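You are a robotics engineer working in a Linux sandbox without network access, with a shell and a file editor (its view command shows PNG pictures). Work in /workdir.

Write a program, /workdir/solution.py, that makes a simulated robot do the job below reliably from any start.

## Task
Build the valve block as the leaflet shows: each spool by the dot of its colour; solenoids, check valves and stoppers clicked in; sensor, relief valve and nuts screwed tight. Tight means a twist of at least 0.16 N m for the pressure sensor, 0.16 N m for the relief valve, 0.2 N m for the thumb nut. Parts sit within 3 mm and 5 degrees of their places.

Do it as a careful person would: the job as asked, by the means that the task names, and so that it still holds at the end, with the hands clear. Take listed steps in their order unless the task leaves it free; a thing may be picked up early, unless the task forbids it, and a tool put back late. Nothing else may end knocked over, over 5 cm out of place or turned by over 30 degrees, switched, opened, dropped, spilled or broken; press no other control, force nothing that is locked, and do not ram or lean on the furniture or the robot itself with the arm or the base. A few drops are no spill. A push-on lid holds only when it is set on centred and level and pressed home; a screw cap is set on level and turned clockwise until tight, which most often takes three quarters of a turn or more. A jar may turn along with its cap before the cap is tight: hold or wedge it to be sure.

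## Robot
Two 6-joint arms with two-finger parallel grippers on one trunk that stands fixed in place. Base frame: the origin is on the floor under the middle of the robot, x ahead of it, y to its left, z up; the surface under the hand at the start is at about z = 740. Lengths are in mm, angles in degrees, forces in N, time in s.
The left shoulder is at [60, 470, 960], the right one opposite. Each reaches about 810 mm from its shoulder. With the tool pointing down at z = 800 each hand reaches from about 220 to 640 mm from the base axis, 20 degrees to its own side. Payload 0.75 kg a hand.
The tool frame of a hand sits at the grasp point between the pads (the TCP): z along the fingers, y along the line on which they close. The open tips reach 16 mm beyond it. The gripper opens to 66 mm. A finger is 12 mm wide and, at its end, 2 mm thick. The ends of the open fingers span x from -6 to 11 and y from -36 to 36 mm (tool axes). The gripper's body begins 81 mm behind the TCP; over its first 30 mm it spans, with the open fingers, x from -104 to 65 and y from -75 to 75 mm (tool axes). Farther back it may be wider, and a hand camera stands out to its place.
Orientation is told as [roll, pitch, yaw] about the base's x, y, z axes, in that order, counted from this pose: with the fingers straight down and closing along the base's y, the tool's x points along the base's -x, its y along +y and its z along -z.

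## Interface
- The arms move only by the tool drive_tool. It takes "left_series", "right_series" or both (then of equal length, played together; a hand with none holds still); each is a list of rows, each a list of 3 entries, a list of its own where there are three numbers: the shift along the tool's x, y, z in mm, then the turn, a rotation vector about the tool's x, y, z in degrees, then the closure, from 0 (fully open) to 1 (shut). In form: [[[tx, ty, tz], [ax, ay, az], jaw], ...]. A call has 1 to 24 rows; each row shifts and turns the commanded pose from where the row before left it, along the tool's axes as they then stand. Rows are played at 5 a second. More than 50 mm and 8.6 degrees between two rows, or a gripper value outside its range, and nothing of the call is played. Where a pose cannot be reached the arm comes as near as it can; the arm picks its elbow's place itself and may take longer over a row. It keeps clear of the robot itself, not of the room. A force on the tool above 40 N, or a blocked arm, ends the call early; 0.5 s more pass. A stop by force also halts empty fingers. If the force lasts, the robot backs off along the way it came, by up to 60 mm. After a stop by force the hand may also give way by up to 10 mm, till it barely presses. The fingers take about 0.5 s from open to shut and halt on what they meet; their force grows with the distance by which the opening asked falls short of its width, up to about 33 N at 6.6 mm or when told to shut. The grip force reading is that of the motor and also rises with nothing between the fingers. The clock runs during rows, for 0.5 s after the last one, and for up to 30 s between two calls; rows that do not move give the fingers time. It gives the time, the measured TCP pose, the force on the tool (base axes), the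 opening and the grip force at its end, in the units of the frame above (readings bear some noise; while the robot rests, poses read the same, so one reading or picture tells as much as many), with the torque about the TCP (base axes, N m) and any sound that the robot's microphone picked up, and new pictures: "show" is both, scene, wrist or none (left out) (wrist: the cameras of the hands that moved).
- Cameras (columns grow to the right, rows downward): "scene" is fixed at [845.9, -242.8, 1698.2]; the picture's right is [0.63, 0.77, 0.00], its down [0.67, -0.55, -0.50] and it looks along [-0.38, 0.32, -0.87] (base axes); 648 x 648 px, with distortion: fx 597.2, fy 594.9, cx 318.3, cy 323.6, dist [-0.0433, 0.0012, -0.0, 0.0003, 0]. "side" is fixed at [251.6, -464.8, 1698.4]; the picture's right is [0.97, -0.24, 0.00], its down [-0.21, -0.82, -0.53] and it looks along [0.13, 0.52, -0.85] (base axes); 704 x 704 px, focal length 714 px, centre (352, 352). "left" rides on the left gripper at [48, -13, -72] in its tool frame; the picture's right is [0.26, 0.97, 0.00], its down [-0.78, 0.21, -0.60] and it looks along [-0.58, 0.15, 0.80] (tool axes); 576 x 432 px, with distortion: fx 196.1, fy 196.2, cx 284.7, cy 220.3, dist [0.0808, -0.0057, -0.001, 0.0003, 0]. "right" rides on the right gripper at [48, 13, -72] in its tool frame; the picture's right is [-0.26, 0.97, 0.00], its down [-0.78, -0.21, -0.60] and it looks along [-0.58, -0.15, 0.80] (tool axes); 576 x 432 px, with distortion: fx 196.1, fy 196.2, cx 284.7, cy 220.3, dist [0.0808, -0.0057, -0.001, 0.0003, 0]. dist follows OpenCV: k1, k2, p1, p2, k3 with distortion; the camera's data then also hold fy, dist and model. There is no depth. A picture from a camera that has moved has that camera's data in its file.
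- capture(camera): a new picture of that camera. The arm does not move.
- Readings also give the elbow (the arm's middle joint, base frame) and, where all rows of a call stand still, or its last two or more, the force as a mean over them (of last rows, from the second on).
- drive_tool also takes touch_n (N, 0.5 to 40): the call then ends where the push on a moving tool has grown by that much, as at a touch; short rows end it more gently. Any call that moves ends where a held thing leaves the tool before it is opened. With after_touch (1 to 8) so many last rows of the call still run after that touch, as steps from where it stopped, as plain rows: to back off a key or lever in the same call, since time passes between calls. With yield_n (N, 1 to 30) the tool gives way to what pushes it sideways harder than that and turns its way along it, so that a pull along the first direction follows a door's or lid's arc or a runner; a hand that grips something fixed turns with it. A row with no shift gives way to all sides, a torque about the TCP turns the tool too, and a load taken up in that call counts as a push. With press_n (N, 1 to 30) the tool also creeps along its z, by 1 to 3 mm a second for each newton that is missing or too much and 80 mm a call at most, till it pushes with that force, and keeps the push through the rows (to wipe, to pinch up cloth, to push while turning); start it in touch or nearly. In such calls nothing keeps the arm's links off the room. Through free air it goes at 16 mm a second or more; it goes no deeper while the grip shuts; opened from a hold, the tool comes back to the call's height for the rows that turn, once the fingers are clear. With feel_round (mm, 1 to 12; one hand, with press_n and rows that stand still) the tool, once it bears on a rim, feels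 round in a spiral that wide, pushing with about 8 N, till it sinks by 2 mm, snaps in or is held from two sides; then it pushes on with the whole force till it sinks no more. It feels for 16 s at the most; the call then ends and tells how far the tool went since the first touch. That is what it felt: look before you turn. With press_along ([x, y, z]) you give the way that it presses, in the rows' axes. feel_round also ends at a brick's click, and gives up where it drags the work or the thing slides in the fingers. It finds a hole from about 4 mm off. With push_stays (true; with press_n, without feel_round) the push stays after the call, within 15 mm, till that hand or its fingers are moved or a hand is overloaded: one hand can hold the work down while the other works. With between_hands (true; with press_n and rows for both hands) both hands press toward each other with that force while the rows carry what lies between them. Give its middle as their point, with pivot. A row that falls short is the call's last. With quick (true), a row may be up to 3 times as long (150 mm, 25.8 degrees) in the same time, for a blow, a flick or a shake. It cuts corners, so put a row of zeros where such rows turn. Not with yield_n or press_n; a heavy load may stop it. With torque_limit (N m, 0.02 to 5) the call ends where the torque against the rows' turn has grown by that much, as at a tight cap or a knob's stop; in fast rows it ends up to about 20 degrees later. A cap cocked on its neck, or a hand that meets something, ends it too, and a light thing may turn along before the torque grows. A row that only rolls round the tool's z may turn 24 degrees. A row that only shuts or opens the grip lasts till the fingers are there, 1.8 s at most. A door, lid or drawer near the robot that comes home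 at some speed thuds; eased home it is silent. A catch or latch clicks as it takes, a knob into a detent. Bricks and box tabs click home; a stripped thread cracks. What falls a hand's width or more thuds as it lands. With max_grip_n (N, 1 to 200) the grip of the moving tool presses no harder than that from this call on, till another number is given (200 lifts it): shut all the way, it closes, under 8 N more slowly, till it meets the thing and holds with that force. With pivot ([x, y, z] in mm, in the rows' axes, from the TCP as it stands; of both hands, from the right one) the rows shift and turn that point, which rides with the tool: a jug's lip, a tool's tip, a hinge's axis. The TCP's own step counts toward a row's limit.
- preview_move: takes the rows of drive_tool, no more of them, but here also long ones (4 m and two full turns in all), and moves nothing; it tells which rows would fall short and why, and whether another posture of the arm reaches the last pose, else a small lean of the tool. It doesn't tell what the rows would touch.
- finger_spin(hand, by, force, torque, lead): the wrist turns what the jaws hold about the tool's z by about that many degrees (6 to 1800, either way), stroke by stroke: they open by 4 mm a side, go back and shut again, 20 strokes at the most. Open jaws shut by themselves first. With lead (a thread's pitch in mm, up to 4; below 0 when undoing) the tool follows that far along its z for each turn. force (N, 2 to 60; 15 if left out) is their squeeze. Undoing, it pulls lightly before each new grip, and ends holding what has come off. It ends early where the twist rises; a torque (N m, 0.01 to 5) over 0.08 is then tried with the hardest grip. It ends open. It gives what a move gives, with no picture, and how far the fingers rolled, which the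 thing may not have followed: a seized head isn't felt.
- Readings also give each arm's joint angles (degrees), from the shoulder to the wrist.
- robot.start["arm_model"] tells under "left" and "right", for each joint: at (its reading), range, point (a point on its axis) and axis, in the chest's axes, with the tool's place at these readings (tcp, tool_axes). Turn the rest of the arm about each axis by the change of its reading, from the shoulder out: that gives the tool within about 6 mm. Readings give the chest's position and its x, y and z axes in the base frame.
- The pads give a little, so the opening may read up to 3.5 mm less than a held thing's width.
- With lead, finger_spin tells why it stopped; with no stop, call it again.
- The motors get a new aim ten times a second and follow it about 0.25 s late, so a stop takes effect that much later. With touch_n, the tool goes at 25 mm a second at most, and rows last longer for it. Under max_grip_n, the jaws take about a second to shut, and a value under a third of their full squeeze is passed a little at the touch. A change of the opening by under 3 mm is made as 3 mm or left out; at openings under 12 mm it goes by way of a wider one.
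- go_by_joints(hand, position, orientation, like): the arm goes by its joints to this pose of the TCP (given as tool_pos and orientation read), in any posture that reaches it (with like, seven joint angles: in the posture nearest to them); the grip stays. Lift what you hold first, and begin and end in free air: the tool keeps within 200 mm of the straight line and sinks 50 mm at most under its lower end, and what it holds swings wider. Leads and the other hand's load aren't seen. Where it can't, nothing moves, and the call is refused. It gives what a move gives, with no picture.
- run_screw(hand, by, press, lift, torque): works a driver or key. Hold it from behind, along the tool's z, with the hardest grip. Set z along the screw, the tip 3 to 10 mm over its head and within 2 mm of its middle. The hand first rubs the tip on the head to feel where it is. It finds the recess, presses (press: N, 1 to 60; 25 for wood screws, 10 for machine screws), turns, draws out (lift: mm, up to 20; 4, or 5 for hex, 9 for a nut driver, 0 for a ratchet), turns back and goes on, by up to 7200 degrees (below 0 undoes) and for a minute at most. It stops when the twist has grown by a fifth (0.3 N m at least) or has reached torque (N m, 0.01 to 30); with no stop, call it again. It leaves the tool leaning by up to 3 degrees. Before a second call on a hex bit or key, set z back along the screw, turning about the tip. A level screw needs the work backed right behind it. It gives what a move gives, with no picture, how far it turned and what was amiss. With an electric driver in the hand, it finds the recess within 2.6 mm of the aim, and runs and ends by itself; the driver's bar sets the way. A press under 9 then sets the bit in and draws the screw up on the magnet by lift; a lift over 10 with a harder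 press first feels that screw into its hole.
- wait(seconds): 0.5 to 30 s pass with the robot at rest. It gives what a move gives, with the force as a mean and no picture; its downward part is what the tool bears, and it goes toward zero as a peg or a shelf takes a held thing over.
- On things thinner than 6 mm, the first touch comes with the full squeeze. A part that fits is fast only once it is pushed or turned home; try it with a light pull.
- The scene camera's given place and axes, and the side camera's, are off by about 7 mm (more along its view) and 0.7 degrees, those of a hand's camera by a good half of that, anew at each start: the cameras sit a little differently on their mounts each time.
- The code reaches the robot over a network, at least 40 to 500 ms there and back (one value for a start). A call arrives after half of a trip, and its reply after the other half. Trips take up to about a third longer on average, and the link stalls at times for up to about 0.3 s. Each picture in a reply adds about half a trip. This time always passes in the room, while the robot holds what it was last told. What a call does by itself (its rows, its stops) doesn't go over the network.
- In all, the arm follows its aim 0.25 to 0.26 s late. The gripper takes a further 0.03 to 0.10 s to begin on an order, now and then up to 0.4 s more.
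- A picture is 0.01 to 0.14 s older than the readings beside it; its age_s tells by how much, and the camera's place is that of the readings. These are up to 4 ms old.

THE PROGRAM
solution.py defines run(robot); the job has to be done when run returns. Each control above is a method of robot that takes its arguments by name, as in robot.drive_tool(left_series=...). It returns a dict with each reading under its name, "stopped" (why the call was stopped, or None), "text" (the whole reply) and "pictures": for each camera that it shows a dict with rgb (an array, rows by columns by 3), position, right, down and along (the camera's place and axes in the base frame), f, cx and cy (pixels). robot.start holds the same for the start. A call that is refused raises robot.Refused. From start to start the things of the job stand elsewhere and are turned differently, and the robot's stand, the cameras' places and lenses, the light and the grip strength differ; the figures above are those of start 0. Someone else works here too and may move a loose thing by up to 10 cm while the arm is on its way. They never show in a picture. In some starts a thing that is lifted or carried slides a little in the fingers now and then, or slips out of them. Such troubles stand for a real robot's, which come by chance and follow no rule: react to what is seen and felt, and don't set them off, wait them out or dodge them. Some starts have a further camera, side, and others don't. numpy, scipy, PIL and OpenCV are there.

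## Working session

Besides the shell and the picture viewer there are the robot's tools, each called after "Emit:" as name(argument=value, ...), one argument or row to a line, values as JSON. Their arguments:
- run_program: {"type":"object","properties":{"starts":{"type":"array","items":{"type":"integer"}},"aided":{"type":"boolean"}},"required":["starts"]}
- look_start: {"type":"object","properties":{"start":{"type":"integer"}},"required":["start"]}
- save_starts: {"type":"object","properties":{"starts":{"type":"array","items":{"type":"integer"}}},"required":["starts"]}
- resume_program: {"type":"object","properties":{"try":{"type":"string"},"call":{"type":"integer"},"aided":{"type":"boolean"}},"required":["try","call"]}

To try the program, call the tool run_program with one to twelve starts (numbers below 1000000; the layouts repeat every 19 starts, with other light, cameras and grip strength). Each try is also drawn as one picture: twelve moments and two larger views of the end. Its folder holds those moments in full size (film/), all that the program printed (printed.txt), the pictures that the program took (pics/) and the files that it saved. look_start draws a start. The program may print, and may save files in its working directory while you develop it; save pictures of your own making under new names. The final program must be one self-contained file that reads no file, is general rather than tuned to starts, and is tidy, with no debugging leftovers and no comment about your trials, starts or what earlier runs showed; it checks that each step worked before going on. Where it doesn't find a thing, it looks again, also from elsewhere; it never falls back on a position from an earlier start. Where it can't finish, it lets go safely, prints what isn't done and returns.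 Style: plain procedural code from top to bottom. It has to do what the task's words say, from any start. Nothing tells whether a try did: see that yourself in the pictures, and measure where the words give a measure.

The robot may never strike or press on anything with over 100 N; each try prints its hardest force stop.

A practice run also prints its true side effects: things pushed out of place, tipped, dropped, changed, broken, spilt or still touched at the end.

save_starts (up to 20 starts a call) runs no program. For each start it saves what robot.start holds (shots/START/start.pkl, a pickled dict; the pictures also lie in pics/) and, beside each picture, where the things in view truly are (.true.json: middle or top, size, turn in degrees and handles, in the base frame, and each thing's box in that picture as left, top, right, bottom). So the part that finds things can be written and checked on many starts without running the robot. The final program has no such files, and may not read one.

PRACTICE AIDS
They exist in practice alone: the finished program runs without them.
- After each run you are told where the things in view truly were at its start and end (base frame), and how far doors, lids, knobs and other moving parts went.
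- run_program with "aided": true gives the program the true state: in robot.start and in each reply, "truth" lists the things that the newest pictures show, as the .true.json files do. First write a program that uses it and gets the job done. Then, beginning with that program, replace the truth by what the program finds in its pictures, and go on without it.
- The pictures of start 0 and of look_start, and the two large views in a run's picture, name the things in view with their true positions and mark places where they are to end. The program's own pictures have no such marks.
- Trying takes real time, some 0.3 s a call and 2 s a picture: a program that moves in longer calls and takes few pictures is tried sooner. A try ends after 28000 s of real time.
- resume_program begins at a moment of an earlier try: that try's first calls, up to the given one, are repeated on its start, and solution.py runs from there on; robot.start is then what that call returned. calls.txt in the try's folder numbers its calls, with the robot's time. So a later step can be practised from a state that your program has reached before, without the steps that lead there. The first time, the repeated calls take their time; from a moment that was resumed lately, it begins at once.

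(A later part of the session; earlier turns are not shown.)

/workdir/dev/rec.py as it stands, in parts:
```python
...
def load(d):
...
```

```bash
cd /workdir; cut -c1-170 runs/020_start0/log.txt | awk '{print}' | head -230
```

```text
[1|632] . l 0 25.1,-4.4,113.6 m 0.6,-1.1,0.6 F 2,-2,0 T-0.04 w37.5   e 1.0,1.0,11.0 t7 y-90
[2|632] . r 0 -150.6,-660.3,221.8 m -0.1,-0.0,0.0 F 0,-0,-1 T-0.01 w66.1   
[2|632] take_up <left nut [310. -83. 755.] b-15 cost 0/0 -> seat [471.   5. 858.]>
[3|634]  . l 0 23.8,-3.1,113.7 m -1.3,1.3,0.1 F -1,0,0 T0.00 w37.5   e 1.0,1.0,11.0 t7 y-90
[4|638]  . l 14 -113.7,-150.8,24.5 m -1.6,-1.5,0.2 F 0,0,1 T0.03 w65.5   
[5|641]  . l 11 -139.5,-185.9,16.4 m -1.1,-0.8,-1.0 F -0,3,0 T-0.03 w65.5   
[5|641]  measure <nut [309.6 -82.5 754.5] [0. 0. 1.] sh 0.62> [ ]
[5|641]   = <nut [310.2 -83.3 753. ] [0. 0. 1.] sh 0.67> e -0.4,0.7,-0.2 t0 y-144
[6|643]  . l 6 -137.5,-186.6,-12.2 m 0.4,-0.7,-0.1 F -1,1,0 T0.06 w34.4   
[7|645]  . l 5 -138.2,-186.0,-28.4 m -0.3,-0.0,0.7 F 1,-1,1 T-0.03 w34.4   
[8|646]  . l 3 -138.0,-186.2,-28.5 m -0.1,-0.3,0.6 F 0,1,6 T0.04 w24.9   
[9|648]  . l 6 -137.8,-187.1,16.5 m 0.3,-0.9,0.1 F 1,-3,-2 T-0.01 w24.9   e -0.6,1.0,-0.2 t0 y-144
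[9|648]  = True 
[9|648] put_in <left nut [310. -83. 753.] b-15 cost 0/0 -> seat [471.   5. 858.]>
[10|650]  . l 6 27.0,-91.5,113.6 m 3.4,5.4,-2.8 F -0,0,-2 T-0.08 w24.9   e -0.4,0.6,-0.2 t0 y-120
[11|652]  . l 6 25.7,-96.8,98.2 m 2.1,0.1,2.8 F 0,1,3 T-0.03 w24.9   e -0.2,0.0,-0.8 t0 y-121
[12|654]  . l 7 24.9,-96.3,99.1 m 1.3,0.6,3.8 F 1,1,8 T-0.02 w24.9   e -0.3,0.4,-0.8 t0 y-121
[13|656]  . l 7 22.5,-97.6,95.8 m -1.1,-0.7,0.4 F 0,0,3 T-0.08 w24.9   e 0.1,0.7,-0.4 t0 y-121
[13|656]  lead_in left nut 472.3,4.3,825.1
[14|658]   . l 4 23.2,-99.9,92.0 m -0.4,-2.9,6.6 F 1,-1,10 T-0.00 w24.9   e -0.7,0.1,-0.6 t1 y-121
[15|659]   . l 3 22.5,-99.7,91.5 m -1.1,-2.8,6.1 F -0,-1,14 T-0.02 w24.9   e -0.0,-0.0,-0.1 t1 y-121
[15|659]   feel_for_hole left 472.3,4.3,825.1 10
[16|660]    . l 1 22.6,-100.0,91.9 m 0.1,-0.3,0.4 F 1,-1,-0 T0.02 w24.9   e -0.1,0.3,-0.5 t1 y-121
[17|670]    . l 3 23.4,-96.8,83.2 m 0.9,2.9,-8.2 F 1,-2,4 T-0.03 w24.9 (left hand): it sank and bears again, or is held from {'the left tool went since the first touch': 
[18|671]    . l 0 23.4,-96.8,83.3 m -0.1,-0.0,0.0 F 0,-0,-0 T0.02 w24.9   e -0.3,0.5,0.2 t0 y-121
[18|671]    = 472.1,4.4,825.1 
[18|671]   = True 
[19|672]  . l 1 23.3,-96.8,83.3 m -0.0,-0.0,0.0 F -0,0,-3 T-0.01 w24.9   e -0.3,0.5,0.2 t0 y-121
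[20|673]  . l 3 23.0,-96.7,83.2 m -0.4,0.1,-0.1 F 0,1,-1 T0.01 w33.9   e 0.1,0.5,0.2 t0 y-121
[21|675]  . l 7 21.5,-97.5,128.0 m -1.5,-0.8,-0.2 F -0,-0,-0 T0.04 w33.9   e 0.0,0.0,0.1 t0 y-121
[21|675]  = True 
[21|675] screw_tight <nut [471.3   5.4 864.6] [0. 0. 1.]> <nut [471.3   5.4 857.7] [0. 0. 1.]>
[21|675]  turning_grasp <nut [471.3   5.4 864.6] [0. 0. 1.]>
[21|675]   = [left <nut [ 2.7  0.  13.5] [-0.38  0.   -0.92]> ] 
[22|678]  . l 7 18.7,-96.9,126.1 m -1.2,-0.7,-0.3 F -3,5,0 T-0.05 w33.9   e 0.0,0.0,0.1 t0 y-121
[23|679]  . l 6 20.6,-97.2,101.4 m 0.6,-1.0,0.0 F 3,-5,0 T-0.03 w33.9   e 0.0,0.0,0.1 t0 y-121
[24|682]  . l 7 19.8,-95.7,102.0 m -0.1,0.5,0.7 F 4,-6,-0 T-0.05 w33.9   e 0.0,0.0,0.1 t0 y-121
[25|683]  . l 5 19.5,-95.1,80.6 m -0.4,1.1,-0.8 F -1,2,1 T-0.04 w33.9   e 0.0,0.0,0.1 t0 y-121
[26|684]  . l 2 18.6,-96.7,78.3 m -1.4,-0.5,-3.1 F -1,2,-1 T0.01 w24.9   e 0.0,0.0,0.1 t0 y-125
[27|688]  . l 16 23.8,-91.9,77.6 m 0.5,1.4,-1.7 F -5,4,-0 T-0.00 w24.9   e 0.0,0.0,-0.9 t0 y122
[28|690]  . l 2 23.2,-91.9,78.5 m -0.1,1.3,-0.8 F -5,5,0 T0.01 w33.9   e 0.0,0.0,-0.4 t0 y122
[29|694]  . l 15 19.3,-95.5,79.9 m -0.7,0.7,-1.0 F -3,4,-0 T-0.04 w33.9   e 0.0,0.0,-0.4 t0 y122
[30|695]  . l 2 19.0,-96.6,79.8 m -1.0,-0.3,-1.1 F 0,-1,3 T-0.04 w25.2   e 0.0,0.0,-0.4 t0 y120
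[31|698]  . l 15 23.9,-92.3,79.8 m 0.6,1.0,0.9 F -4,3,0 T0.05 w25.2   e 0.0,0.0,-0.4 t0 y8
[32|700]  . l 2 23.6,-92.8,80.0 m 0.3,0.5,1.1 F -1,0,1 T0.06 w33.3   e 0.0,0.0,0.0 t0 y7
[33|704]  . l 15 19.3,-95.1,79.7 m -0.6,1.1,-0.8 F -3,4,0 T0.00 w33.3   e 0.0,0.0,0.0 t0 y7
[34|705]  . l 2 19.0,-96.8,80.1 m -0.9,-0.6,-0.3 F -3,4,0 T0.08 w25.5   e 0.0,0.0,0.0 t0 y5
[35|709]  . l 15 23.5,-92.5,79.5 m 0.3,0.8,1.0 F -4,2,1 T0.06 w25.5   e 0.0,0.0,0.0 t0 y-107
[36|710]  . l 2 24.1,-92.7,79.6 m 0.9,0.6,1.2 F -0,-0,0 T0.04 w33.3   e 0.0,0.0,0.5 t0 y-108
[37|714]  . l 15 18.9,-94.9,79.7 m -1.0,1.3,-0.3 F -3,4,1 T-0.05 w33.3   e 0.0,0.0,0.5 t0 y-108
[38|715]  . l 2 18.7,-96.7,79.5 m -1.2,-0.5,-0.5 F 0,-1,2 T0.00 w25.2   e 0.0,0.0,0.5 t0 y-109
[39|719]  . l 15 24.0,-92.1,79.4 m 0.7,1.2,1.5 F -3,3,0 T0.06 w25.2   e 0.0,0.0,-0.5 t0 y139
[40|720]  . l 2 23.1,-91.0,77.4 m -0.1,2.3,-0.6 F -4,3,-1 T-0.06 w33.3   e 0.0,0.0,-0.0 t0 y139
[41|724]  . l 15 19.0,-95.3,79.0 m -1.0,1.0,-0.5 F -5,5,-1 T0.00 w33.3   e 0.0,0.0,-0.0 t0 y139
[42|725]  . l 2 19.7,-96.4,78.8 m -0.2,-0.2,-0.7 F -0,-1,2 T-0.09 w24.9   e 0.0,0.0,-0.0 t0 y139
[43|728]  . l 15 23.7,-92.9,78.6 m 0.4,0.3,1.1 F -3,3,1 T0.04 w24.9   e 0.0,0.0,-0.0 t0 y28
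[44|730]  . l 2 23.5,-93.3,78.5 m 0.3,-0.0,1.0 F -1,1,0 T-0.01 w33.9   e 0.0,0.0,0.4 t0 y28
[45|734]  . l 15 19.1,-95.0,78.7 m -0.9,1.2,-0.4 F -3,5,1 T-0.02 w33.9   e 0.0,0.0,0.4 t0 y28
[46|735]  . l 2 18.3,-96.7,78.3 m -1.7,-0.5,-0.7 F 0,-1,2 T-0.04 w24.9   e 0.0,0.0,0.4 t0 y24
[47|738]  . l 15 23.9,-91.9,78.7 m 0.6,1.4,1.6 F -3,3,1 T-0.02 w24.9   e 0.0,0.0,-0.6 t0 y-88
[48|740]  . l 2 22.8,-92.1,76.8 m -0.5,1.1,-0.2 F -2,1,0 T0.07 w33.6   e 0.0,0.0,-0.1 t0 y-89
[49|744]  . l 15 19.0,-95.7,78.1 m -0.9,0.5,-0.4 F -4,6,-1 T-0.04 w33.6   e 0.0,0.0,-0.1 t0 y-89
[50|745]  . l 2 19.0,-96.8,78.6 m -0.9,-0.6,0.1 F 0,-0,2 T-0.04 w25.2   e 0.0,0.0,-0.1 t0 y-91
[51|749]  . l 15 23.7,-92.4,78.5 m 0.4,0.9,1.9 F -2,3,-1 T0.03 w24.9   e 0.0,0.0,-0.1 t0 y156
[52|750]  . l 2 22.7,-91.8,76.0 m -0.6,1.5,-0.5 F -5,4,-1 T-0.02 w33.9   e 0.0,0.0,0.4 t0 y155
[53|754]  . l 15 18.9,-95.5,77.2 m -1.0,0.7,-0.9 F -4,5,-0 T-0.02 w33.9   e 0.0,0.0,0.4 t0 y155
[54|755]  . l 2 18.6,-96.9,77.0 m -1.3,-0.7,-1.1 F -2,2,-0 T-0.02 w25.2   e 0.0,0.0,0.4 t0 y153
[55|759]  . l 15 23.9,-92.0,76.6 m 0.6,1.3,0.5 F -3,2,-0 T0.08 w25.2   e 0.0,0.0,0.4 t0 y41
[56|760]  . l 2 22.9,-92.4,75.6 m -0.4,0.9,-0.5 F -5,4,0 T0.07 w33.3   e 0.0,0.0,0.8 t0 y41
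[57|764]  . l 15 18.9,-95.1,76.8 m -1.0,1.1,-0.8 F -4,5,0 T-0.04 w33.3   e 0.0,0.0,0.8 t0 y41
[58|765]  . l 2 18.6,-96.7,76.9 m -1.3,-0.4,-0.8 F -2,4,0 T0.00 w25.2   e 0.0,0.0,0.8 t0 y40
[59|769]  . l 15 23.5,-92.2,76.4 m 0.2,1.1,0.8 F -3,4,0 T0.02 w25.2   e 0.0,0.0,-0.2 t0 y-71
[60|770]  . l 2 23.2,-91.4,75.6 m -0.1,1.9,-0.1 F -4,5,-1 T0.02 w33.3   e 0.0,0.0,0.3 t0 y-71
[61|774]  . l 15 19.2,-94.9,76.7 m -0.7,1.3,-0.4 F -3,4,-1 T-0.01 w33.3   e 0.0,0.0,0.3 t0 y-71
[62|775]  . l 2 19.1,-96.6,76.2 m -0.8,-0.4,-0.9 F 0,1,0 T-0.01 w24.9   e 0.0,0.0,0.3 t0 y-72
[63|779]  . l 15 23.6,-92.5,75.7 m 0.3,0.8,0.5 F -4,3,0 T0.05 w24.9   e 0.0,0.0,0.3 t0 y178
[64|780]  . l 2 22.9,-92.3,75.3 m -0.3,1.0,0.1 F -4,3,0 T-0.03 w33.9   e 0.0,0.0,0.8 t0 y178
[65|784]  . l 15 19.0,-94.9,76.3 m -0.9,1.3,-0.3 F -4,6,-0 T0.01 w33.9   e 0.0,0.0,0.8 t0 y178
[66|786]  . l 2 18.8,-96.9,77.0 m -1.1,-0.7,0.3 F -3,4,0 T-0.00 w24.9   e 0.0,0.0,0.8 t0 y175
[67|789]  . l 15 23.4,-92.4,76.6 m 0.1,0.9,1.9 F -3,2,1 T0.06 w24.9   e 0.0,0.0,-0.2 t0 y63
[68|790]  . l 2 23.8,-91.5,74.6 m 0.5,1.8,-0.1 F -5,3,-1 T0.03 w33.9   e 0.0,0.0,0.3 t0 y62
[69|794]  . l 15 18.7,-95.0,75.9 m -1.2,1.2,-0.3 F -3,6,-1 T-0.05 w33.9   e 0.0,0.0,0.3 t0 y62
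[70|796]  . l 2 18.6,-97.0,76.2 m -1.3,-0.8,-0.0 F -2,4,-0 T-0.00 w25.2   e 0.0,0.0,0.3 t0 y60
[71|799]  . l 15 23.6,-92.0,75.9 m 0.3,1.3,1.7 F -3,2,1 T0.06 w25.2   e 0.0,0.0,0.3 t0 y-52
[72|801]  . l 2 22.3,-91.6,73.3 m -0.9,1.6,-0.9 F -5,4,0 T0.02 w33.0   e 0.0,0.0,0.7 t0 y-53
[73|804]  . l 15 18.6,-95.2,74.5 m -1.4,1.0,-1.2 F -3,5,-1 T-0.00 w33.0   e 0.0,0.0,0.7 t0 y-53
[74|806]  . l 2 18.2,-96.7,75.4 m -1.8,-0.5,-0.3 F -2,3,-0 T0.03 w25.5   e 0.0,0.0,0.7 t0 y-55
[75|810]  . l 15 23.8,-91.5,75.0 m 0.6,1.8,1.3 F -4,4,1 T0.00 w25.5   e 0.0,0.0,0.7 t0 y-167
[76|811]  . l 2 23.6,-91.8,74.2 m 0.3,1.5,0.4 F -4,3,-1 T0.04 w33.3   e 0.0,0.0,1.2 t0 y-167
[77|815]  . l 15 19.5,-94.9,74.8 m -0.4,1.3,-0.4 F -2,6,-0 T-0.05 w33.3   e 0.0,0.0,1.2 t0 y-167
[78|816]  . l 2 19.3,-96.5,75.1 m -0.6,-0.3,-0.2 F 1,0,1 T-0.04 w25.2   e 0.0,0.0,1.2 t0 y-169
[79|820]  . l 15 23.7,-92.7,74.8 m 0.5,0.6,1.6 F -3,2,0 T0.03 w25.2   e 0.0,0.0,0.2 t0 y80
[80|821]  . l 2 23.8,-92.5,74.7 m 0.6,0.8,1.4 F 1,1,0 T0.03 w33.3   e 0.0,0.0,0.7 t0 y80
[81|825]  . l 15 18.8,-94.9,73.7 m -1.1,1.3,-1.1 F -3,5,-0 T-0.05 w33.3   e 0.0,0.0,0.7 t0 y80
[82|826]  . l 2 18.9,-96.6,74.1 m -1.0,-0.3,-0.7 F 1,-1,0 T-0.05 w24.9   e 0.0,0.0,0.7 t0 y79
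[83|830]  . l 15 23.5,-92.3,74.1 m 0.2,1.0,1.3 F -3,3,0 T-0.05 w24.9   e 0.0,0.0,0.7 t0 y-32
[84|831]  . l 2 24.1,-91.6,73.9 m 0.8,1.6,1.1 F -1,-0,1 T0.03 w33.9   e 0.0,0.0,1.0 t0 y-32
[85|835]  . l 15 19.0,-94.7,73.7 m -0.9,1.5,-0.7 F -3,5,-0 T-0.05 w33.9   e 0.0,0.0,1.0 t0 y-32
[86|836]  . l 2 18.6,-96.6,73.6 m -1.3,-0.4,-0.8 F 2,-1,2 T-0.04 w24.9   e 0.0,0.0,1.0 t0 y-35
[87|840]  . l 15 24.0,-92.1,73.4 m 0.7,1.1,0.9 F -4,4,1 T-0.06 w24.9   e 0.0,0.0,0.0 t0 y-148
[88|841]  . l 2 23.8,-91.3,72.2 m 0.5,2.0,-0.3 F -5,4,-0 T0.01 w33.9   e 0.0,0.0,0.0 t0 y-148
[89|845]  . l 15 19.3,-94.4,74.0 m -0.6,1.9,-0.4 F -3,5,-0 T0.01 w33.9   e 0.0,0.0,0.0 t0 y-148
[90|847]  . l 2 18.7,-96.8,74.5 m -1.2,-0.6,0.0 F -0,0,0 T0.02 w24.9   e 0.0,0.0,0.0 t0 y-153
[91|850]  . l 15 23.5,-92.4,74.0 m 0.3,0.8,1.5 F -3,3,-1 T-0.03 w24.9   e 0.0,0.0,0.0 t0 y94
[92|852]  . l 2 23.7,-92.5,72.6 m 0.4,0.8,0.1 F 0,0,0 T0.02 w33.9   e 0.0,0.0,0.0 t0 y93
[93|855]  . l 15 18.4,-95.3,74.1 m -1.5,0.9,-0.3 F -4,5,0 T-0.08 w33.9   e 0.0,0.0,0.0 t0 y93
[94|857]  . l 2 18.2,-96.8,74.0 m -1.7,-0.6,-0.4 F -2,4,0 T-0.01 w25.2   e 0.0,0.0,0.0 t0 y91
[95|860]  . l 15 23.7,-91.7,73.7 m 0.4,1.5,1.2 F -2,3,1 T0.11 w25.2   e 0.0,0.0,0.0 t0 y-22
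[96|862]  . l 2 23.5,-91.4,71.8 m 0.3,1.9,-0.6 F -3,2,-0 T0.03 w33.3   e 0.0,0.0,0.0 t0 y-22
[97|866]  . l 15 19.3,-95.0,74.3 m -0.6,1.2,-0.2 F -3,4,0 T-0.03 w33.3   e 0.0,0.0,0.0 t0 y-22
[98|867]  . l 2 19.1,-96.6,74.1 m -0.8,-0.4,-0.4 F -1,4,-0 T-0.01 w25.5   e 0.0,0.0,0.0 t0 y-23
[99|871]  . l 15 23.7,-92.3,74.1 m 0.4,1.0,1.6 F -3,3,1 T0.19 w25.5  {'heard': 'snap'} e 0.0,0.0,-1.0 t0 y-133
[100|872]  . l 2 23.8,-91.8,73.8 m 0.5,1.5,1.3 F -1,2,1 T0.06 w33.3   e 0.0,0.0,-1.0 t0 y-133
[101|876]  . l 15 18.8,-95.5,74.7 m -1.1,0.7,0.2 F -2,4,-0 T-0.04 w33.3   e 0.0,0.0,-1.0 t0 y-133
[102|877]  . l 2 18.9,-96.7,74.4 m -1.0,-0.5,-0.1 F 1,-2,4 T-0.11 w24.9   e 0.0,0.0,-1.0 t0 y-133
[103|878]  . l 15 17.9,-95.5,74.5 m -5.4,-2.2,2.0 F -1,3,-2 T-0.15 w24.9 (left hand): the torque grew by the amount asked; the {'stopped in row 3 (left hand)': 'the torqu
[104|880]  . l 2 17.7,-94.8,75.5 m -0.2,0.7,1.0 F -2,4,0 T-0.04 w33.9   e 0.0,0.0,-1.0 t0 y-141
[105|881]  . l 2 22.2,-98.1,90.1 m 2.3,-1.8,15.6 F -3,5,-0 T-0.03 w33.9   e 0.0,0.0,-1.0 t0 y-141
[106|882]  . l 2 24.3,-98.4,93.0 m 4.4,-2.2,18.5 F -1,2,1 T-0.02 w0.0 (left hand): the held thing left the tool; the comman {'stopped in row 2 (left hand)': 'the held thi
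[107|886]  . l 16 23.6,-96.1,89.6 m 0.3,-2.8,17.1 F -5,4,0 T0.04 w0.0   e 0.0,0.0,-1.0 t0 y-141
[108|888]  . l 2 26.2,-97.1,92.6 m 2.9,-3.9,20.1 F 1,-1,3 T0.08 w33.9   e 0.0,0.0,-1.0 t0 y-141
[109|892]  . l 15 21.5,-98.3,91.2 m 1.5,-2.1,16.8 F -3,5,-0 T0.01 w33.9   e 0.0,0.0,-1.0 t0 y-141
[110|893]  . l 2 23.1,-97.5,92.9 m 3.2,-1.2,18.5 F -1,3,0 T-0.02 w0.0   e 0.0,0.0,-1.0 t0 y-141
[111|897]  . l 15 23.6,-96.3,89.7 m 0.4,-3.0,17.2 F -4,3,0 T0.04 w0.0   e 0.0,0.0,-1.0 t0 y-141
[112|898]  . l 2 26.3,-94.8,88.9 m 3.1,-1.6,16.4 F -5,4,0 T0.02 w33.9   e 0.0,0.0,-1.0 t0 y-141
[113|902]  . l 15 21.7,-98.2,90.7 m 1.8,-1.9,16.2 F -4,5,0 T-0.03 w33.9   e 0.0,0.0,-1.0 t0 y-141
[114|903]  . l 2 23.3,-98.7,93.0 m 3.4,-2.5,18.6 F 0,-1,1 T-0.06 w0.0   e 0.0,0.0,-1.0 t0 y-141
[115|907]  . l 15 23.7,-96.3,89.4 m 0.5,-3.0,16.9 F -5,4,1 T0.03 w0.0   e 0.0,0.0,-1.0 t0 y-141
[116|908]  . l 2 25.6,-93.8,89.3 m 2.3,-0.5,16.9 F -4,4,-0 T0.04 w33.9   e 0.0,0.0,-1.0 t0 y-141
[117|912]  . l 15 21.5,-97.7,90.0 m 1.6,-1.5,15.5 F -3,4,-1 T-0.05 w33.9   e 0.0,0.0,-1.0 t0 y-141
[118|914]  . l 2 22.8,-97.9,91.5 m 2.8,-1.7,17.0 F -2,3,0 T0.00 w0.0   e 0.0,0.0,-1.0 t0 y-141
[119|917]  . l 15 24.0,-96.4,89.8 m 0.7,-3.1,17.3 F -4,3,0 T0.01 w0.0   e 0.0,0.0,-1.0 t0 y-141
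[120|919]  . l 2 26.0,-96.3,92.2 m 2.7,-3.0,19.7 F -2,1,1 T0.06 w33.9   e 0.0,0.0,-1.0 t0 y-141
[121|923]  . l 15 21.1,-98.1,90.4 m 1.1,-1.9,16.0 F -3,6,-0 T-0.04 w33.9   e 0.0,0.0,-1.0 t0 y-141
[122|924]  . l 2 23.4,-98.3,93.0 m 3.5,-2.1,18.5 F 1,-1,2 T-0.06 w0.0   e 0.0,0.0,-1.0 t0 y-141
[123|928]  . l 15 23.9,-95.8,89.7 m 0.7,-2.6,17.2 F -4,5,0 T0.03 w0.0   e 0.0,0.0,-1.0 t0 y-141
[124|929]  . l 2 24.8,-95.9,89.6 m 1.5,-2.6,17.1 F -3,3,0 T0.03 w33.9   e 0.0,0.0,-1.0 t0 y-141
[125|933]  . l 15 21.4,-98.1,90.6 m 1.5,-1.9,16.1 F -3,4,-1 T-0.03 w33.9   e 0.0,0.0,-1.0 t0 y-141
[126|934]  . l 2 21.6,-97.4,91.5 m 1.7,-1.2,17.1 F -2,5,-1 T-0.03 w0.0   e 0.0,0.0,-1.0 t0 y-141
[127|938]  . l 15 23.9,-95.8,89.7 m 0.6,-2.5,17.2 F -4,3,1 T0.01 w0.0   e 0.0,0.0,-1.0 t0 y-141
[128|939]  . l 2 26.0,-96.5,90.2 m 2.8,-3.2,17.8 F 0,-2,2 T0.05 w34.2   e 0.0,0.0,-1.0 t0 y-141
[129|943]  . l 15 21.2,-97.9,90.5 m 1.3,-1.7,16.0 F -3,6,-1 T-0.05 w33.9   e 0.0,0.0,-1.0 t0 y-141
[130|944]  . l 2 22.3,-98.0,92.3 m 2.4,-1.8,17.8 F -2,4,0 T-0.03 w0.0   e 0.0,0.0,-1.0 t0 y-141
[131|948]  . l 15 23.9,-96.5,89.9 m 0.7,-3.2,17.4 F -5,4,1 T0.05 w0.0   e 0.0,0.0,-1.0 t0 y-141
[132|949]  . l 2 25.7,-95.7,89.4 m 2.5,-2.4,17.0 F -2,1,1 T0.06 w33.9   e 0.0,0.0,-1.0 t0 y-141
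[133|953]  . l 15 20.9,-98.8,91.4 m 1.0,-2.6,17.0 F -3,4,-1 T-0.03 w33.9   e 0.0,0.0,-1.0 t0 y-141
[134|954]  . l 2 23.1,-98.7,92.5 m 3.1,-2.5,18.0 F -0,3,-1 T-0.06 w0.0   e 0.0,0.0,-1.0 t0 y-141
[135|958]  . l 15 23.6,-96.3,89.8 m 0.4,-3.0,17.3 F -4,4,-1 T0.04 w0.0   e 0.0,0.0,-1.0 t0 y-141
[136|959]  . l 2 25.5,-95.8,89.7 m 2.2,-2.6,17.2 F -1,1,-1 T0.03 w33.9   e 0.0,0.0,-1.0 t0 y-141
[137|963]  . l 15 21.3,-97.4,91.1 m 1.4,-1.2,16.6 F -4,5,-1 T-0.04 w33.9   e 0.0,0.0,-1.0 t0 y-141
[138|964]  . l 2 21.7,-97.2,91.6 m 1.8,-1.0,17.1 F -3,5,0 T-0.01 w0.0   e 0.0,0.0,-1.0 t0 y-141
[139|968]  . l 15 23.7,-96.3,90.0 m 0.4,-3.0,17.5 F -4,4,0 T-0.00 w0.0   e 0.0,0.0,-1.0 t0 y-141
[140|970]  . l 2 25.9,-96.3,89.6 m 2.6,-3.0,17.1 F 0,0,0 T0.05 w33.9   e 0.0,0.0,-1.0 t0 y-141
[141|973]  . l 15 21.2,-98.2,90.5 m 1.3,-2.0,16.0 F -4,6,-0 T-0.04 w33.9   e 0.0,0.0,-1.0 t0 y-141
[142|975]  . l 2 22.7,-98.8,92.6 m 2.8,-2.6,18.1 F -1,1,1 T-0.05 w0.0   e 0.0,0.0,-1.0 t0 y-141
[143|978]  . l 15 24.1,-96.4,89.8 m 0.8,-3.1,17.4 F -4,4,0 T0.00 w0.0   e 0.0,0.0,-1.0 t0 y-141
[144|980]  . l 2 26.6,-95.8,89.5 m 3.3,-2.6,17.0 F 0,-1,1 T0.04 w34.2   e 0.0,0.0,-1.0 t0 y-141
[145|984]  . l 15 21.1,-98.4,90.5 m 1.2,-2.2,16.1 F -3,4,-0 T-0.04 w33.9   e 0.0,0.0,-1.0 t0 y-141
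[146|985]  . l 2 21.7,-97.1,91.4 m 1.8,-0.9,16.9 F -4,5,-0 T-0.03 w0.0   e 0.0,0.0,-1.0 t0 y-141
[147|988]  . l 15 23.7,-96.2,89.6 m 0.4,-2.9,17.1 F -4,3,1 T-0.01 w0.0   e 0.0,0.0,-1.0 t0 y-141
[148|990]  . l 2 25.4,-95.2,90.2 m 2.1,-2.0,17.7 F -4,3,1 T-0.00 w33.9   e 0.0,0.0,-1.0 t0 y-141
[149|994]  . l 15 21.6,-98.5,91.1 m 1.7,-2.3,16.6 F -3,5,-0 T-0.06 w33.9   e 0.0,0.0,-1.0 t0 y-141
[150|995]  . l 2 23.2,-99.7,92.5 m 3.3,-3.5,18.1 F 2,-2,1 T-0.01 w0.0   e 0.0,0.0,-1.0 t0 y-141
[151|999]  . l 15 23.8,-96.3,89.8 m 0.5,-3.0,17.3 F -4,4,-0 T0.03 w0.0   e 0.0,0.0,-1.0 t0 y-141
[152|1000]  . l 2 27.2,-97.5,92.8 m 3.9,-4.3,20.3 F 1,-2,3 T0.05 w33.9   e 0.0,0.0,-1.0 t0 y-141
[153|1004]  . l 15 21.5,-98.5,91.2 m 1.6,-2.3,16.7 F -3,4,-1 T0.02 w33.9   e 0.0,0.0,-1.0 t0 y-141
[154|1005]  . l 2 23.6,-98.8,93.5 m 3.7,-2.6,19.0 F 2,-1,0 T-0.06 w0.0   e 0.0,0.0,-1.0 t0 y-141
[155|1009]  . l 15 23.7,-96.2,89.6 m 0.5,-2.9,17.1 F -4,4,-1 T0.03 w0.0   e 0.0,0.0,-1.0 t0 y-141
[156|1010]  . l 2 26.5,-95.6,90.8 m 3.2,-2.3,18.4 F -1,2,-0 T0.08 w33.9   e 0.0,0.0,-1.0 t0 y-141
[157|1014]  . l 15 21.2,-97.6,90.9 m 1.3,-1.4,16.4 F -4,4,0 T-0.04 w33.9   e 0.0,0.0,-1.0 t0 y-141
[158|1016]  . l 8 19.6,-98.7,148.7 m -1.1,-1.8,12.9 F -1,3,-0 T0.04 w33.9   e 0.0,0.0,-1.0 t0 y-141
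[158|1016] take_up <left strainer [556. 140. 764.] b7 cost 1/1 -> seat [420. 191. 784.]>
[159|1018]  . l 0 19.3,-98.5,149.8 m -1.4,-1.6,13.9 F -3,4,-1 T0.01 w33.9   e 0.0,0.0,-1.0 t0 y-141
[160|1020]  . l 7 92.2,47.1,46.1 m 2.6,2.0,1.6 F 2,-2,-1 T0.06 w66.1   
[161|1024]  . l 18 105.6,43.4,36.4 m 0.4,0.5,-0.9 F -2,1,0 T-0.01 w66.1   
[161|1024]  measure <strainer [556.3 140.2 764. ] [ 0.   -0.01  1.  ] sh 0.47> [ ]
[161|1024]   = <strainer [556.6 140.2 763.7] [0. 0. 1.] sh 0.60> e -0.1,-0.3,-1.0 t0 y-94
[162|1027]  . l 6 105.5,42.0,9.9 m -0.0,-1.1,1.0 F 1,-0,0 T0.04 w17.9   
[163|1028]  . l 5 105.5,42.0,-8.5 m -0.1,-1.2,-0.5 F 1,-0,2 T0.04 w17.9   
[164|1030]  . l 3 106.2,42.0,-8.9 m 0.6,-1.1,-0.8 F 1,-2,6 T-0.02 w6.4   
[165|1032]  . l 6 105.6,41.2,35.3 m -0.5,-0.8,-0.8 F 0,-0,-2 T-0.01 w6.4   e 0.3,-0.3,0.2 t0 y-94
[165|1032]  = True 
[165|1032] put_in <left strainer [557. 140. 764.] b7 cost 1/1 -> seat [420. 191. 784.]>
[166|1038]  . l 24 -25.4,90.0,74.1 m -0.4,1.1,0.1 F 2,-0,1 T-0.01 w6.4   e 0.4,0.9,-0.6 t0 y131
[167|1038]  . l 1 -25.9,90.2,73.1 m -0.9,1.3,-0.9 F -0,0,1 T0.01 w6.4   e -0.0,0.6,0.4 t0 y131
[168|1040]  . l 6 -25.8,88.7,52.1 m -0.9,-0.2,-0.9 F 0,0,0 T0.03 w6.4   e -0.0,0.1,-0.6 t0 y132
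[169|1043]  . l 7 -24.3,88.7,53.0 m 0.7,-0.2,-0.0 F 0,1,1 T0.03 w6.4   e 0.3,0.2,-0.5 t0 y132
[169|1043]  lead_in left strainer 423.8,190.1,844.7
[170|1044]   . l 4 -24.6,88.6,45.2 m 0.3,-0.4,3.2 F -0,0,5 T0.04 w6.4   e 0.7,0.3,0.3 t0 y131
[171|1045]   . l 3 -25.0,89.0,37.4 m -0.1,0.1,-4.6 F 2,-2,2 T-0.01 w6.4   e 0.1,0.8,0.1 t0 y131
[172|1047]   . l 3 -24.8,88.7,24.5 m 0.2,-0.2,1.0 F 0,0,2 T0.03 w6.4   e -0.2,0.3,0.1 t0 y131
[172|1047]   = True 
[173|1048]  . l 1 -25.0,89.0,24.2 m -0.2,0.3,-0.3 F -0,1,-1 T-0.02 w6.4   e -0.0,-0.1,0.3 t0 y131
[174|1049]  . l 3 -24.7,88.8,24.4 m 0.0,0.1,-0.0 F -0,-0,0 T0.01 w16.5   e -0.3,0.1,-12.9 t0 y132
[175|1051]  . l 7 -24.5,89.3,69.7 m 0.3,0.5,0.3 F 0,0,-2 T-0.02 w16.5   e 0.0,0.0,0.0 t0 y132
[175|1051]  = True 
[175|1051] take_up <right sensor [ 628. -260.  753.] b-105 cost 1/16 -> table [294. -80. 752.]>
[176|1055]  . l 11 -148.0,458.9,223.3 m 0.8,0.2,0.0 F 0,1,1 T0.05 w16.5   
[177|1056]  . r 0 -150.5,-660.2,222.5 m 0.0,0.2,0.7 F -1,1,-0 T-0.01 w66.1   
[178|1059]  . r 14 151.4,-338.2,29.4 m -1.5,5.1,0.5 F -3,-2,1 T0.02 w66.1   
[179|1063]  . r 14 190.2,-352.0,8.2 m 0.6,-0.1,0.3 F -3,-1,1 T-0.02 w66.1   
[179|1063]  measure <sensor [ 627.7 -259.5  752.9] [0.77 0.64 0.  ] sh 0.48> [ ]
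[179|1063]   = <sensor [ 627.8 -260.4  753.4] [0.75 0.66 0.  ] sh 0.58> no truth
[180|1065]  . r 6 189.4,-351.5,-19.4 m -0.1,0.9,0.2 F -1,-0,1 T-0.06 w33.0   
[181|1067]  . r 5 191.1,-350.9,-33.4 m 1.5,1.5,3.0 F -0,0,1 T-0.04 w33.0   
[182|1068]  . r 1 190.4,-351.3,-37.7 m 0.9,1.2,1.4 F -1,-1,1 T-0.04 w33.0   
[183|1069]  . r 3 190.3,-351.3,-37.9 m 0.8,1.2,1.2 F -1,-0,3 T-0.02 w24.6   
[184|1071]  . r 6 190.4,-350.9,6.0 m 0.2,0.3,-1.1 F 1,0,-2 T0.03 w24.6   no truth
[184|1071]  = True 
[184|1071] put_down <right sensor [ 628. -260.  753.] b-105 cost 1/16 -> table [294. -80. 752.]>
[185|1075]  . r 13 -149.8,-168.0,5.3 m -2.4,-0.2,-1.1 F -0,-1,0 T-0.03 w24.6   no truth
[186|1076]  . r 4 -150.4,-167.6,-32.5 m -3.1,0.2,-0.9 F 0,0,1 T0.03 w24.6   no truth
[187|1078]  . r 4 -148.2,-165.8,-37.6 m -0.7,2.3,4.2 F -2,-3,7 T0.02 w24.6   no truth
[188|1079]  . r 1 -148.0,-166.0,-38.0 m 0.2,-0.2,-0.4 F 0,1,0 T-0.03 w24.6   no truth
[189|1080]  . r 3 -148.5,-165.5,-38.0 m -0.3,0.2,-0.4 F -0,0,-1 T-0.04 w31.6   no truth
[190|1082]  . r 6 -147.8,-165.3,7.5 m 0.4,0.3,0.5 F 1,1,-1 T-0.03 w31.6   
[190|1082] take_up <left sensor [294. -80. 752.] b53 cost 2/5 -> seat [420. 191. 816.]>
[191|1085]  . r 14 -148.0,-662.3,223.0 m 0.7,-1.1,-0.3 F 2,-1,0 T-0.03 w31.6   
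[192|1086]  . l 0 -151.1,458.8,222.4 m -2.4,0.0,-0.8 F 0,-1,-1 T0.03 w16.5   
[193|1092]  . l 24 -102.6,-115.3,72.4 m 75.4,59.5,40.8 F -2,4,-2 T0.05 w65.8   
[194|1094]  . l 5 -181.7,-177.2,31.4 m -3.7,-2.4,-0.3 F -1,4,0 T0.07 w65.8   
[195|1098]  . l 15 -147.9,-168.9,7.0 m 0.7,1.0,-0.6 F 2,-4,-2 T-0.06 w65.8   
[195|1098]  measure <sensor [293.7 -79.8 752.5] [0.5  0.87 0.  ]> [ ]
[195|1098]   = <sensor [295.9 -80.9 752.5] [0.48 0.88 0.  ] sh 0.70> no truth
[196|1100]  . l 6 -146.9,-171.6,-19.6 m -0.2,-0.8,0.7 F -2,3,2 T0.01 w32.8   
[197|1102]  . l 5 -147.6,-172.3,-36.3 m -0.9,-1.5,1.0 F -2,3,1 T0.01 w32.8   
[198|1102]  . l 1 -147.0,-172.9,-37.8 m -0.2,-2.2,0.7 F -0,2,1 T0.00 w32.8   
[199|1104]  . l 3 -146.7,-173.0,-38.5 m 0.0,-2.4,0.0 F 0,0,2 T-0.01 w24.4   
[200|1106]  . l 6 -147.6,-172.2,4.4 m -0.6,0.7,-2.1 F 2,-3,-3 T-0.03 w24.4   no truth
[200|1106]  = True 
```

```bash
cd /workdir && tail -n +231 runs/020_start0/log.txt | cut -c1-130 | grep -v "measure <" | sed 's/^\[[0-9]*|//' | awk 'NR<32 || /\] +[a-zA-Z=]/ || /stop|snap|click|heard/ || NR>68' | head -90; python3 - <<'E'
import sys; sys.path.insert(0,'/workdir/dev')
from rec import load
L=load('/workdir/runs/020_start0')
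for n in (17,103,106): print(L[n]['rep']['stopped'])
E
```

```text
1106] put_in <left sensor [296. -81. 753.] b53 cost 2/5 -> seat [420. 191. 816.]>
1110]  . l 17 -32.0,86.4,74.0 m -0.2,2.1,0.1 F 0,0,-0 T-0.02 w24.4   no truth
1112]  . l 6 -31.7,85.2,52.4 m 0.1,0.9,-0.5 F 0,-1,1 T-0.00 w24.4   no truth
1114]  . l 7 -31.2,83.9,53.2 m 0.5,-0.4,0.3 F 0,-0,0 T-0.05 w24.4   no truth
1114]  lead_in left sensor 417.0,185.5,834.6
1116]   . l 4 -31.1,83.8,41.8 m 0.6,-0.3,-0.2 F -0,1,1 T-0.03 w24.4   no truth
1117]   . l 3 -31.3,84.5,33.8 m 0.4,0.3,-0.2 F -1,3,2 T-0.07 w24.4   no truth
1117]   = True 
1118]  . l 1 -31.5,84.3,34.0 m -0.2,-0.2,0.2 F -2,1,-1 T-0.02 w24.4   no truth
1120]  . l 3 -31.7,84.2,33.8 m -0.4,-0.2,0.0 F -0,0,-1 T0.01 w31.4   no truth
1122]  . l 7 -31.7,83.5,79.1 m 0.0,-0.7,0.2 F -0,1,-1 T0.03 w31.4   no truth
1122]  = True 
1122] screw_tight <sensor [420.2 191.1 819.6] [0. 0. 1.]> <sensor [420.2 191.1 815.7] [0. 0. 1.]>
1122]  turning_grasp <sensor [420.2 191.1 819.6] [0. 0. 1.]>
1122]   = [left <sensor [ 0.  0. 18.] [ 0.  0. -1.]> ] 
1128]  . l 24 -27.6,87.8,118.2 m 0.9,-2.0,32.3 F 3,-3,-0 T-0.07 w31.4   
1129]  . l 5 -28.9,90.6,84.9 m -0.3,0.8,-1.0 F -1,1,1 T-0.04 w31.4   no truth
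1131]  . l 6 -28.4,89.5,60.5 m 0.2,-0.3,-0.4 F 1,-0,0 T-0.05 w31.4   no truth
1133]  . l 5 -28.5,89.8,41.3 m 0.1,-0.1,0.4 F 0,-1,1 T-0.02 w31.4   no truth
1134]  . l 2 -28.4,89.7,40.7 m 0.2,-0.1,-0.2 F 1,-0,5 T-0.01 w24.6   no truth
1140]  . l 23 -28.6,89.2,39.8 m -0.1,-0.6,0.9 F 0,0,8 T0.06 w24.6   no truth
1141]  . l 2 -29.1,89.5,38.1 m -0.5,-0.3,-0.8 F 1,-1,-0 T0.03 w31.6   no truth
1147]  . l 24 -26.3,87.6,44.0 m 2.2,-2.2,3.8 F 0,-0,-1 T-0.05 w31.6   no truth
1148]  . l 2 -29.2,87.8,43.9 m -0.6,-2.0,3.7 F -1,1,-0 T-0.03 w24.4   no truth
1153]  . l 24 -28.1,90.9,43.2 m 0.4,1.1,5.0 F -1,3,11 T0.04 w24.6   no truth
1155]  . l 2 -28.2,91.0,36.9 m 0.4,1.1,-1.3 F 1,-0,0 T0.01 w31.6   no truth
1160]  . l 24 -26.5,88.3,42.8 m 2.1,-1.6,3.3 F 0,-1,-2 T-0.05 w31.6   no truth
1162]  . l 2 -28.9,88.6,42.5 m -0.4,-1.2,3.0 F -1,0,-0 T-0.08 w24.4   no truth
1167]  . l 24 -28.3,90.3,41.9 m 0.2,0.5,4.4 F -2,2,11 T0.05 w24.4   no truth
1168]  . l 2 -28.0,90.1,37.2 m 0.6,0.3,-0.3 F -0,0,0 T0.04 w31.4   no truth
1174]  . l 24 -26.4,87.8,41.3 m 2.1,-2.0,2.6 F 0,-0,-1 T-0.04 w31.6   no truth
1230] take_up <left check valve [368. -64. 750.] b53 cost 2/5 -> seat [421.  47. 794.]>
1238]   = <check valve [368.4 -64.7 749.5] [-0.98  0.18  0.  ] sh 0.56> e -0.7,0.4,-1.8 t90 y-12
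1248]  = True 
1248] put_in <left check valve [368. -65. 750.] b53 cost 2/5 -> seat [421.  47. 794.]>
1256]  lead_in left check valve 412.8,43.6,827.0
1259]   . l 3 -36.2,-58.7,23.4 m -0.3,-1.2,-0.8 F -2,1,6 T-0.02 w15.4   e 0.2,1.1,-0.2 t1 y-161
1260]   . l 4 -35.7,-58.5,15.6 m 0.3,-0.9,5.4 F -6,8,16 T-0.14 w15.4   e -0.5,0.8,-0.6 t1 y-162
1262]   . l 3 -35.6,-57.8,11.5 m 0.4,-0.5,0.1 F -1,-0,22 T0.13 w15.4  {'heard': 'snap'} e -0.6,0.2,0.6 t1 y-164
1262]   = True 
1263]  . l 2 -36.1,-58.2,11.1 m -0.5,-0.3,-0.4 F -1,1,-1 T0.08 w15.4   e -0.1,0.5,1.0 t1 y-164
1264]  . l 3 -36.1,-57.8,11.5 m -0.5,0.0,0.0 F 1,2,0 T0.02 w24.4   e -0.0,0.1,0.6 t1 y-164
1266]  . l 7 -35.9,-58.9,56.8 m 0.1,-0.8,0.3 F 0,0,-1 T0.03 w24.4   e 0.0,0.0,0.0 t1 y-164
1266]  = True 
1266] take_up <left stopper [ 349. -132.  751.] b-30 cost 2/3 -> seat [421.  83. 797.]>
1268]  . l 0 -35.5,-59.4,58.0 m 0.5,-1.3,1.6 F -0,1,0 T-0.04 w24.4   e 0.0,0.0,0.0 t1 y-164
1272]  . l 17 -96.9,-205.8,28.9 m 1.3,-0.7,0.2 F -3,5,0 T0.03 w66.1   
1276]  . l 14 -101.7,-232.4,16.5 m -0.8,-0.9,0.0 F 3,-5,-3 T-0.04 w66.1   
1276]   = <stopper [ 349.7 -132.7  752. ] [0. 0. 1.] sh 0.56> e -0.5,0.3,-1.2 t0 y-49
1278]  . l 6 -99.7,-232.1,-10.2 m 0.0,0.2,0.4 F 0,-1,1 T0.05 w23.0   
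1280]  . l 5 -99.5,-231.8,-29.1 m 0.2,0.6,-1.5 F -2,5,0 T-0.01 w23.0   
1281]  . l 3 -96.7,-233.0,-26.5 m 3.0,-0.6,1.0 F -0,2,-0 T0.02 w13.7   
1283]  . l 6 -94.4,-232.8,18.7 m 2.3,0.2,0.2 F -0,0,-2 T-0.02 w13.7   e -1.3,5.3,-3.0 t3 y-43
1283]  = True 
1283] put_in <left stopper [ 350. -133.  752.] b-30 cost 2/3 -> seat [421.  83. 797.]>
1286]  . l 11 -27.6,-15.6,53.4 m 2.3,1.7,1.0 F 0,-1,1 T-0.05 w13.4   e -4.4,2.2,-3.7 t3 y2
1288]  . l 6 -30.0,-17.9,32.0 m -0.2,-0.5,0.5 F 1,0,1 T-0.01 w13.4   e -4.8,2.5,-4.3 t3 y2
1288]  lead_in left stopper 418.9,83.9,823.2
1290]   . l 4 -26.9,-18.7,28.6 m 3.0,-1.3,8.1 F -2,2,8 T-0.04 w13.4   e -5.3,2.4,-3.9 t5 y1
1291]   . l 3 -26.1,-19.0,28.3 m 3.8,-1.7,7.8 F 2,-1,16 T-0.02 w13.4   e -6.0,2.9,-3.6 t9 y1
1291]   feel_for_hole left 418.9,83.9,823.2 10
1292]    . l 1 -26.0,-18.8,28.2 m 0.1,0.3,-0.1 F 1,1,2 T-0.03 w13.4   e -6.1,2.6,-3.5 t9 y1
1304]    . l 3 -25.3,-18.3,19.5 m 0.8,0.8,-8.8 F -1,1,4 T-0.03 w13.4 (left hand): it sank and bears again, or is held from {'
1304]    . l 0 -25.6,-18.6,20.4 m -0.3,-0.3,0.9 F 0,0,2 T-0.02 w13.4   e -5.2,2.1,-3.9 t2 y2
1304]    = 423.1,82.6,823.2 
1304]   = True 
1305]  . l 1 -25.7,-18.6,20.3 m -0.1,-0.0,-0.1 F 2,-1,1 T-0.02 w13.4   e -5.0,2.1,-3.8 t2 y3
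1307]  . l 3 -26.2,-18.9,20.4 m -0.5,-0.3,0.1 F 1,-0,-0 T0.01 w22.4   e -4.6,2.5,-3.9 t0 y3
1309]  . l 7 -25.8,-17.3,65.8 m -0.2,0.3,0.4 F -0,1,-2 T0.02 w22.4   e 0.0,0.0,0.2 t0 y3
1309]  = True 
cpu 12
stopped in row 3 (left hand): it sank and bears again, or is held from two sides; the commanded pose is now the measured one
stopped in row 3 (left hand): the torque grew by the amount asked; the commanded pose is now the measured one
stopped in row 2 (left hand): the held thing left the tool; the commanded pose is now the measured one
```

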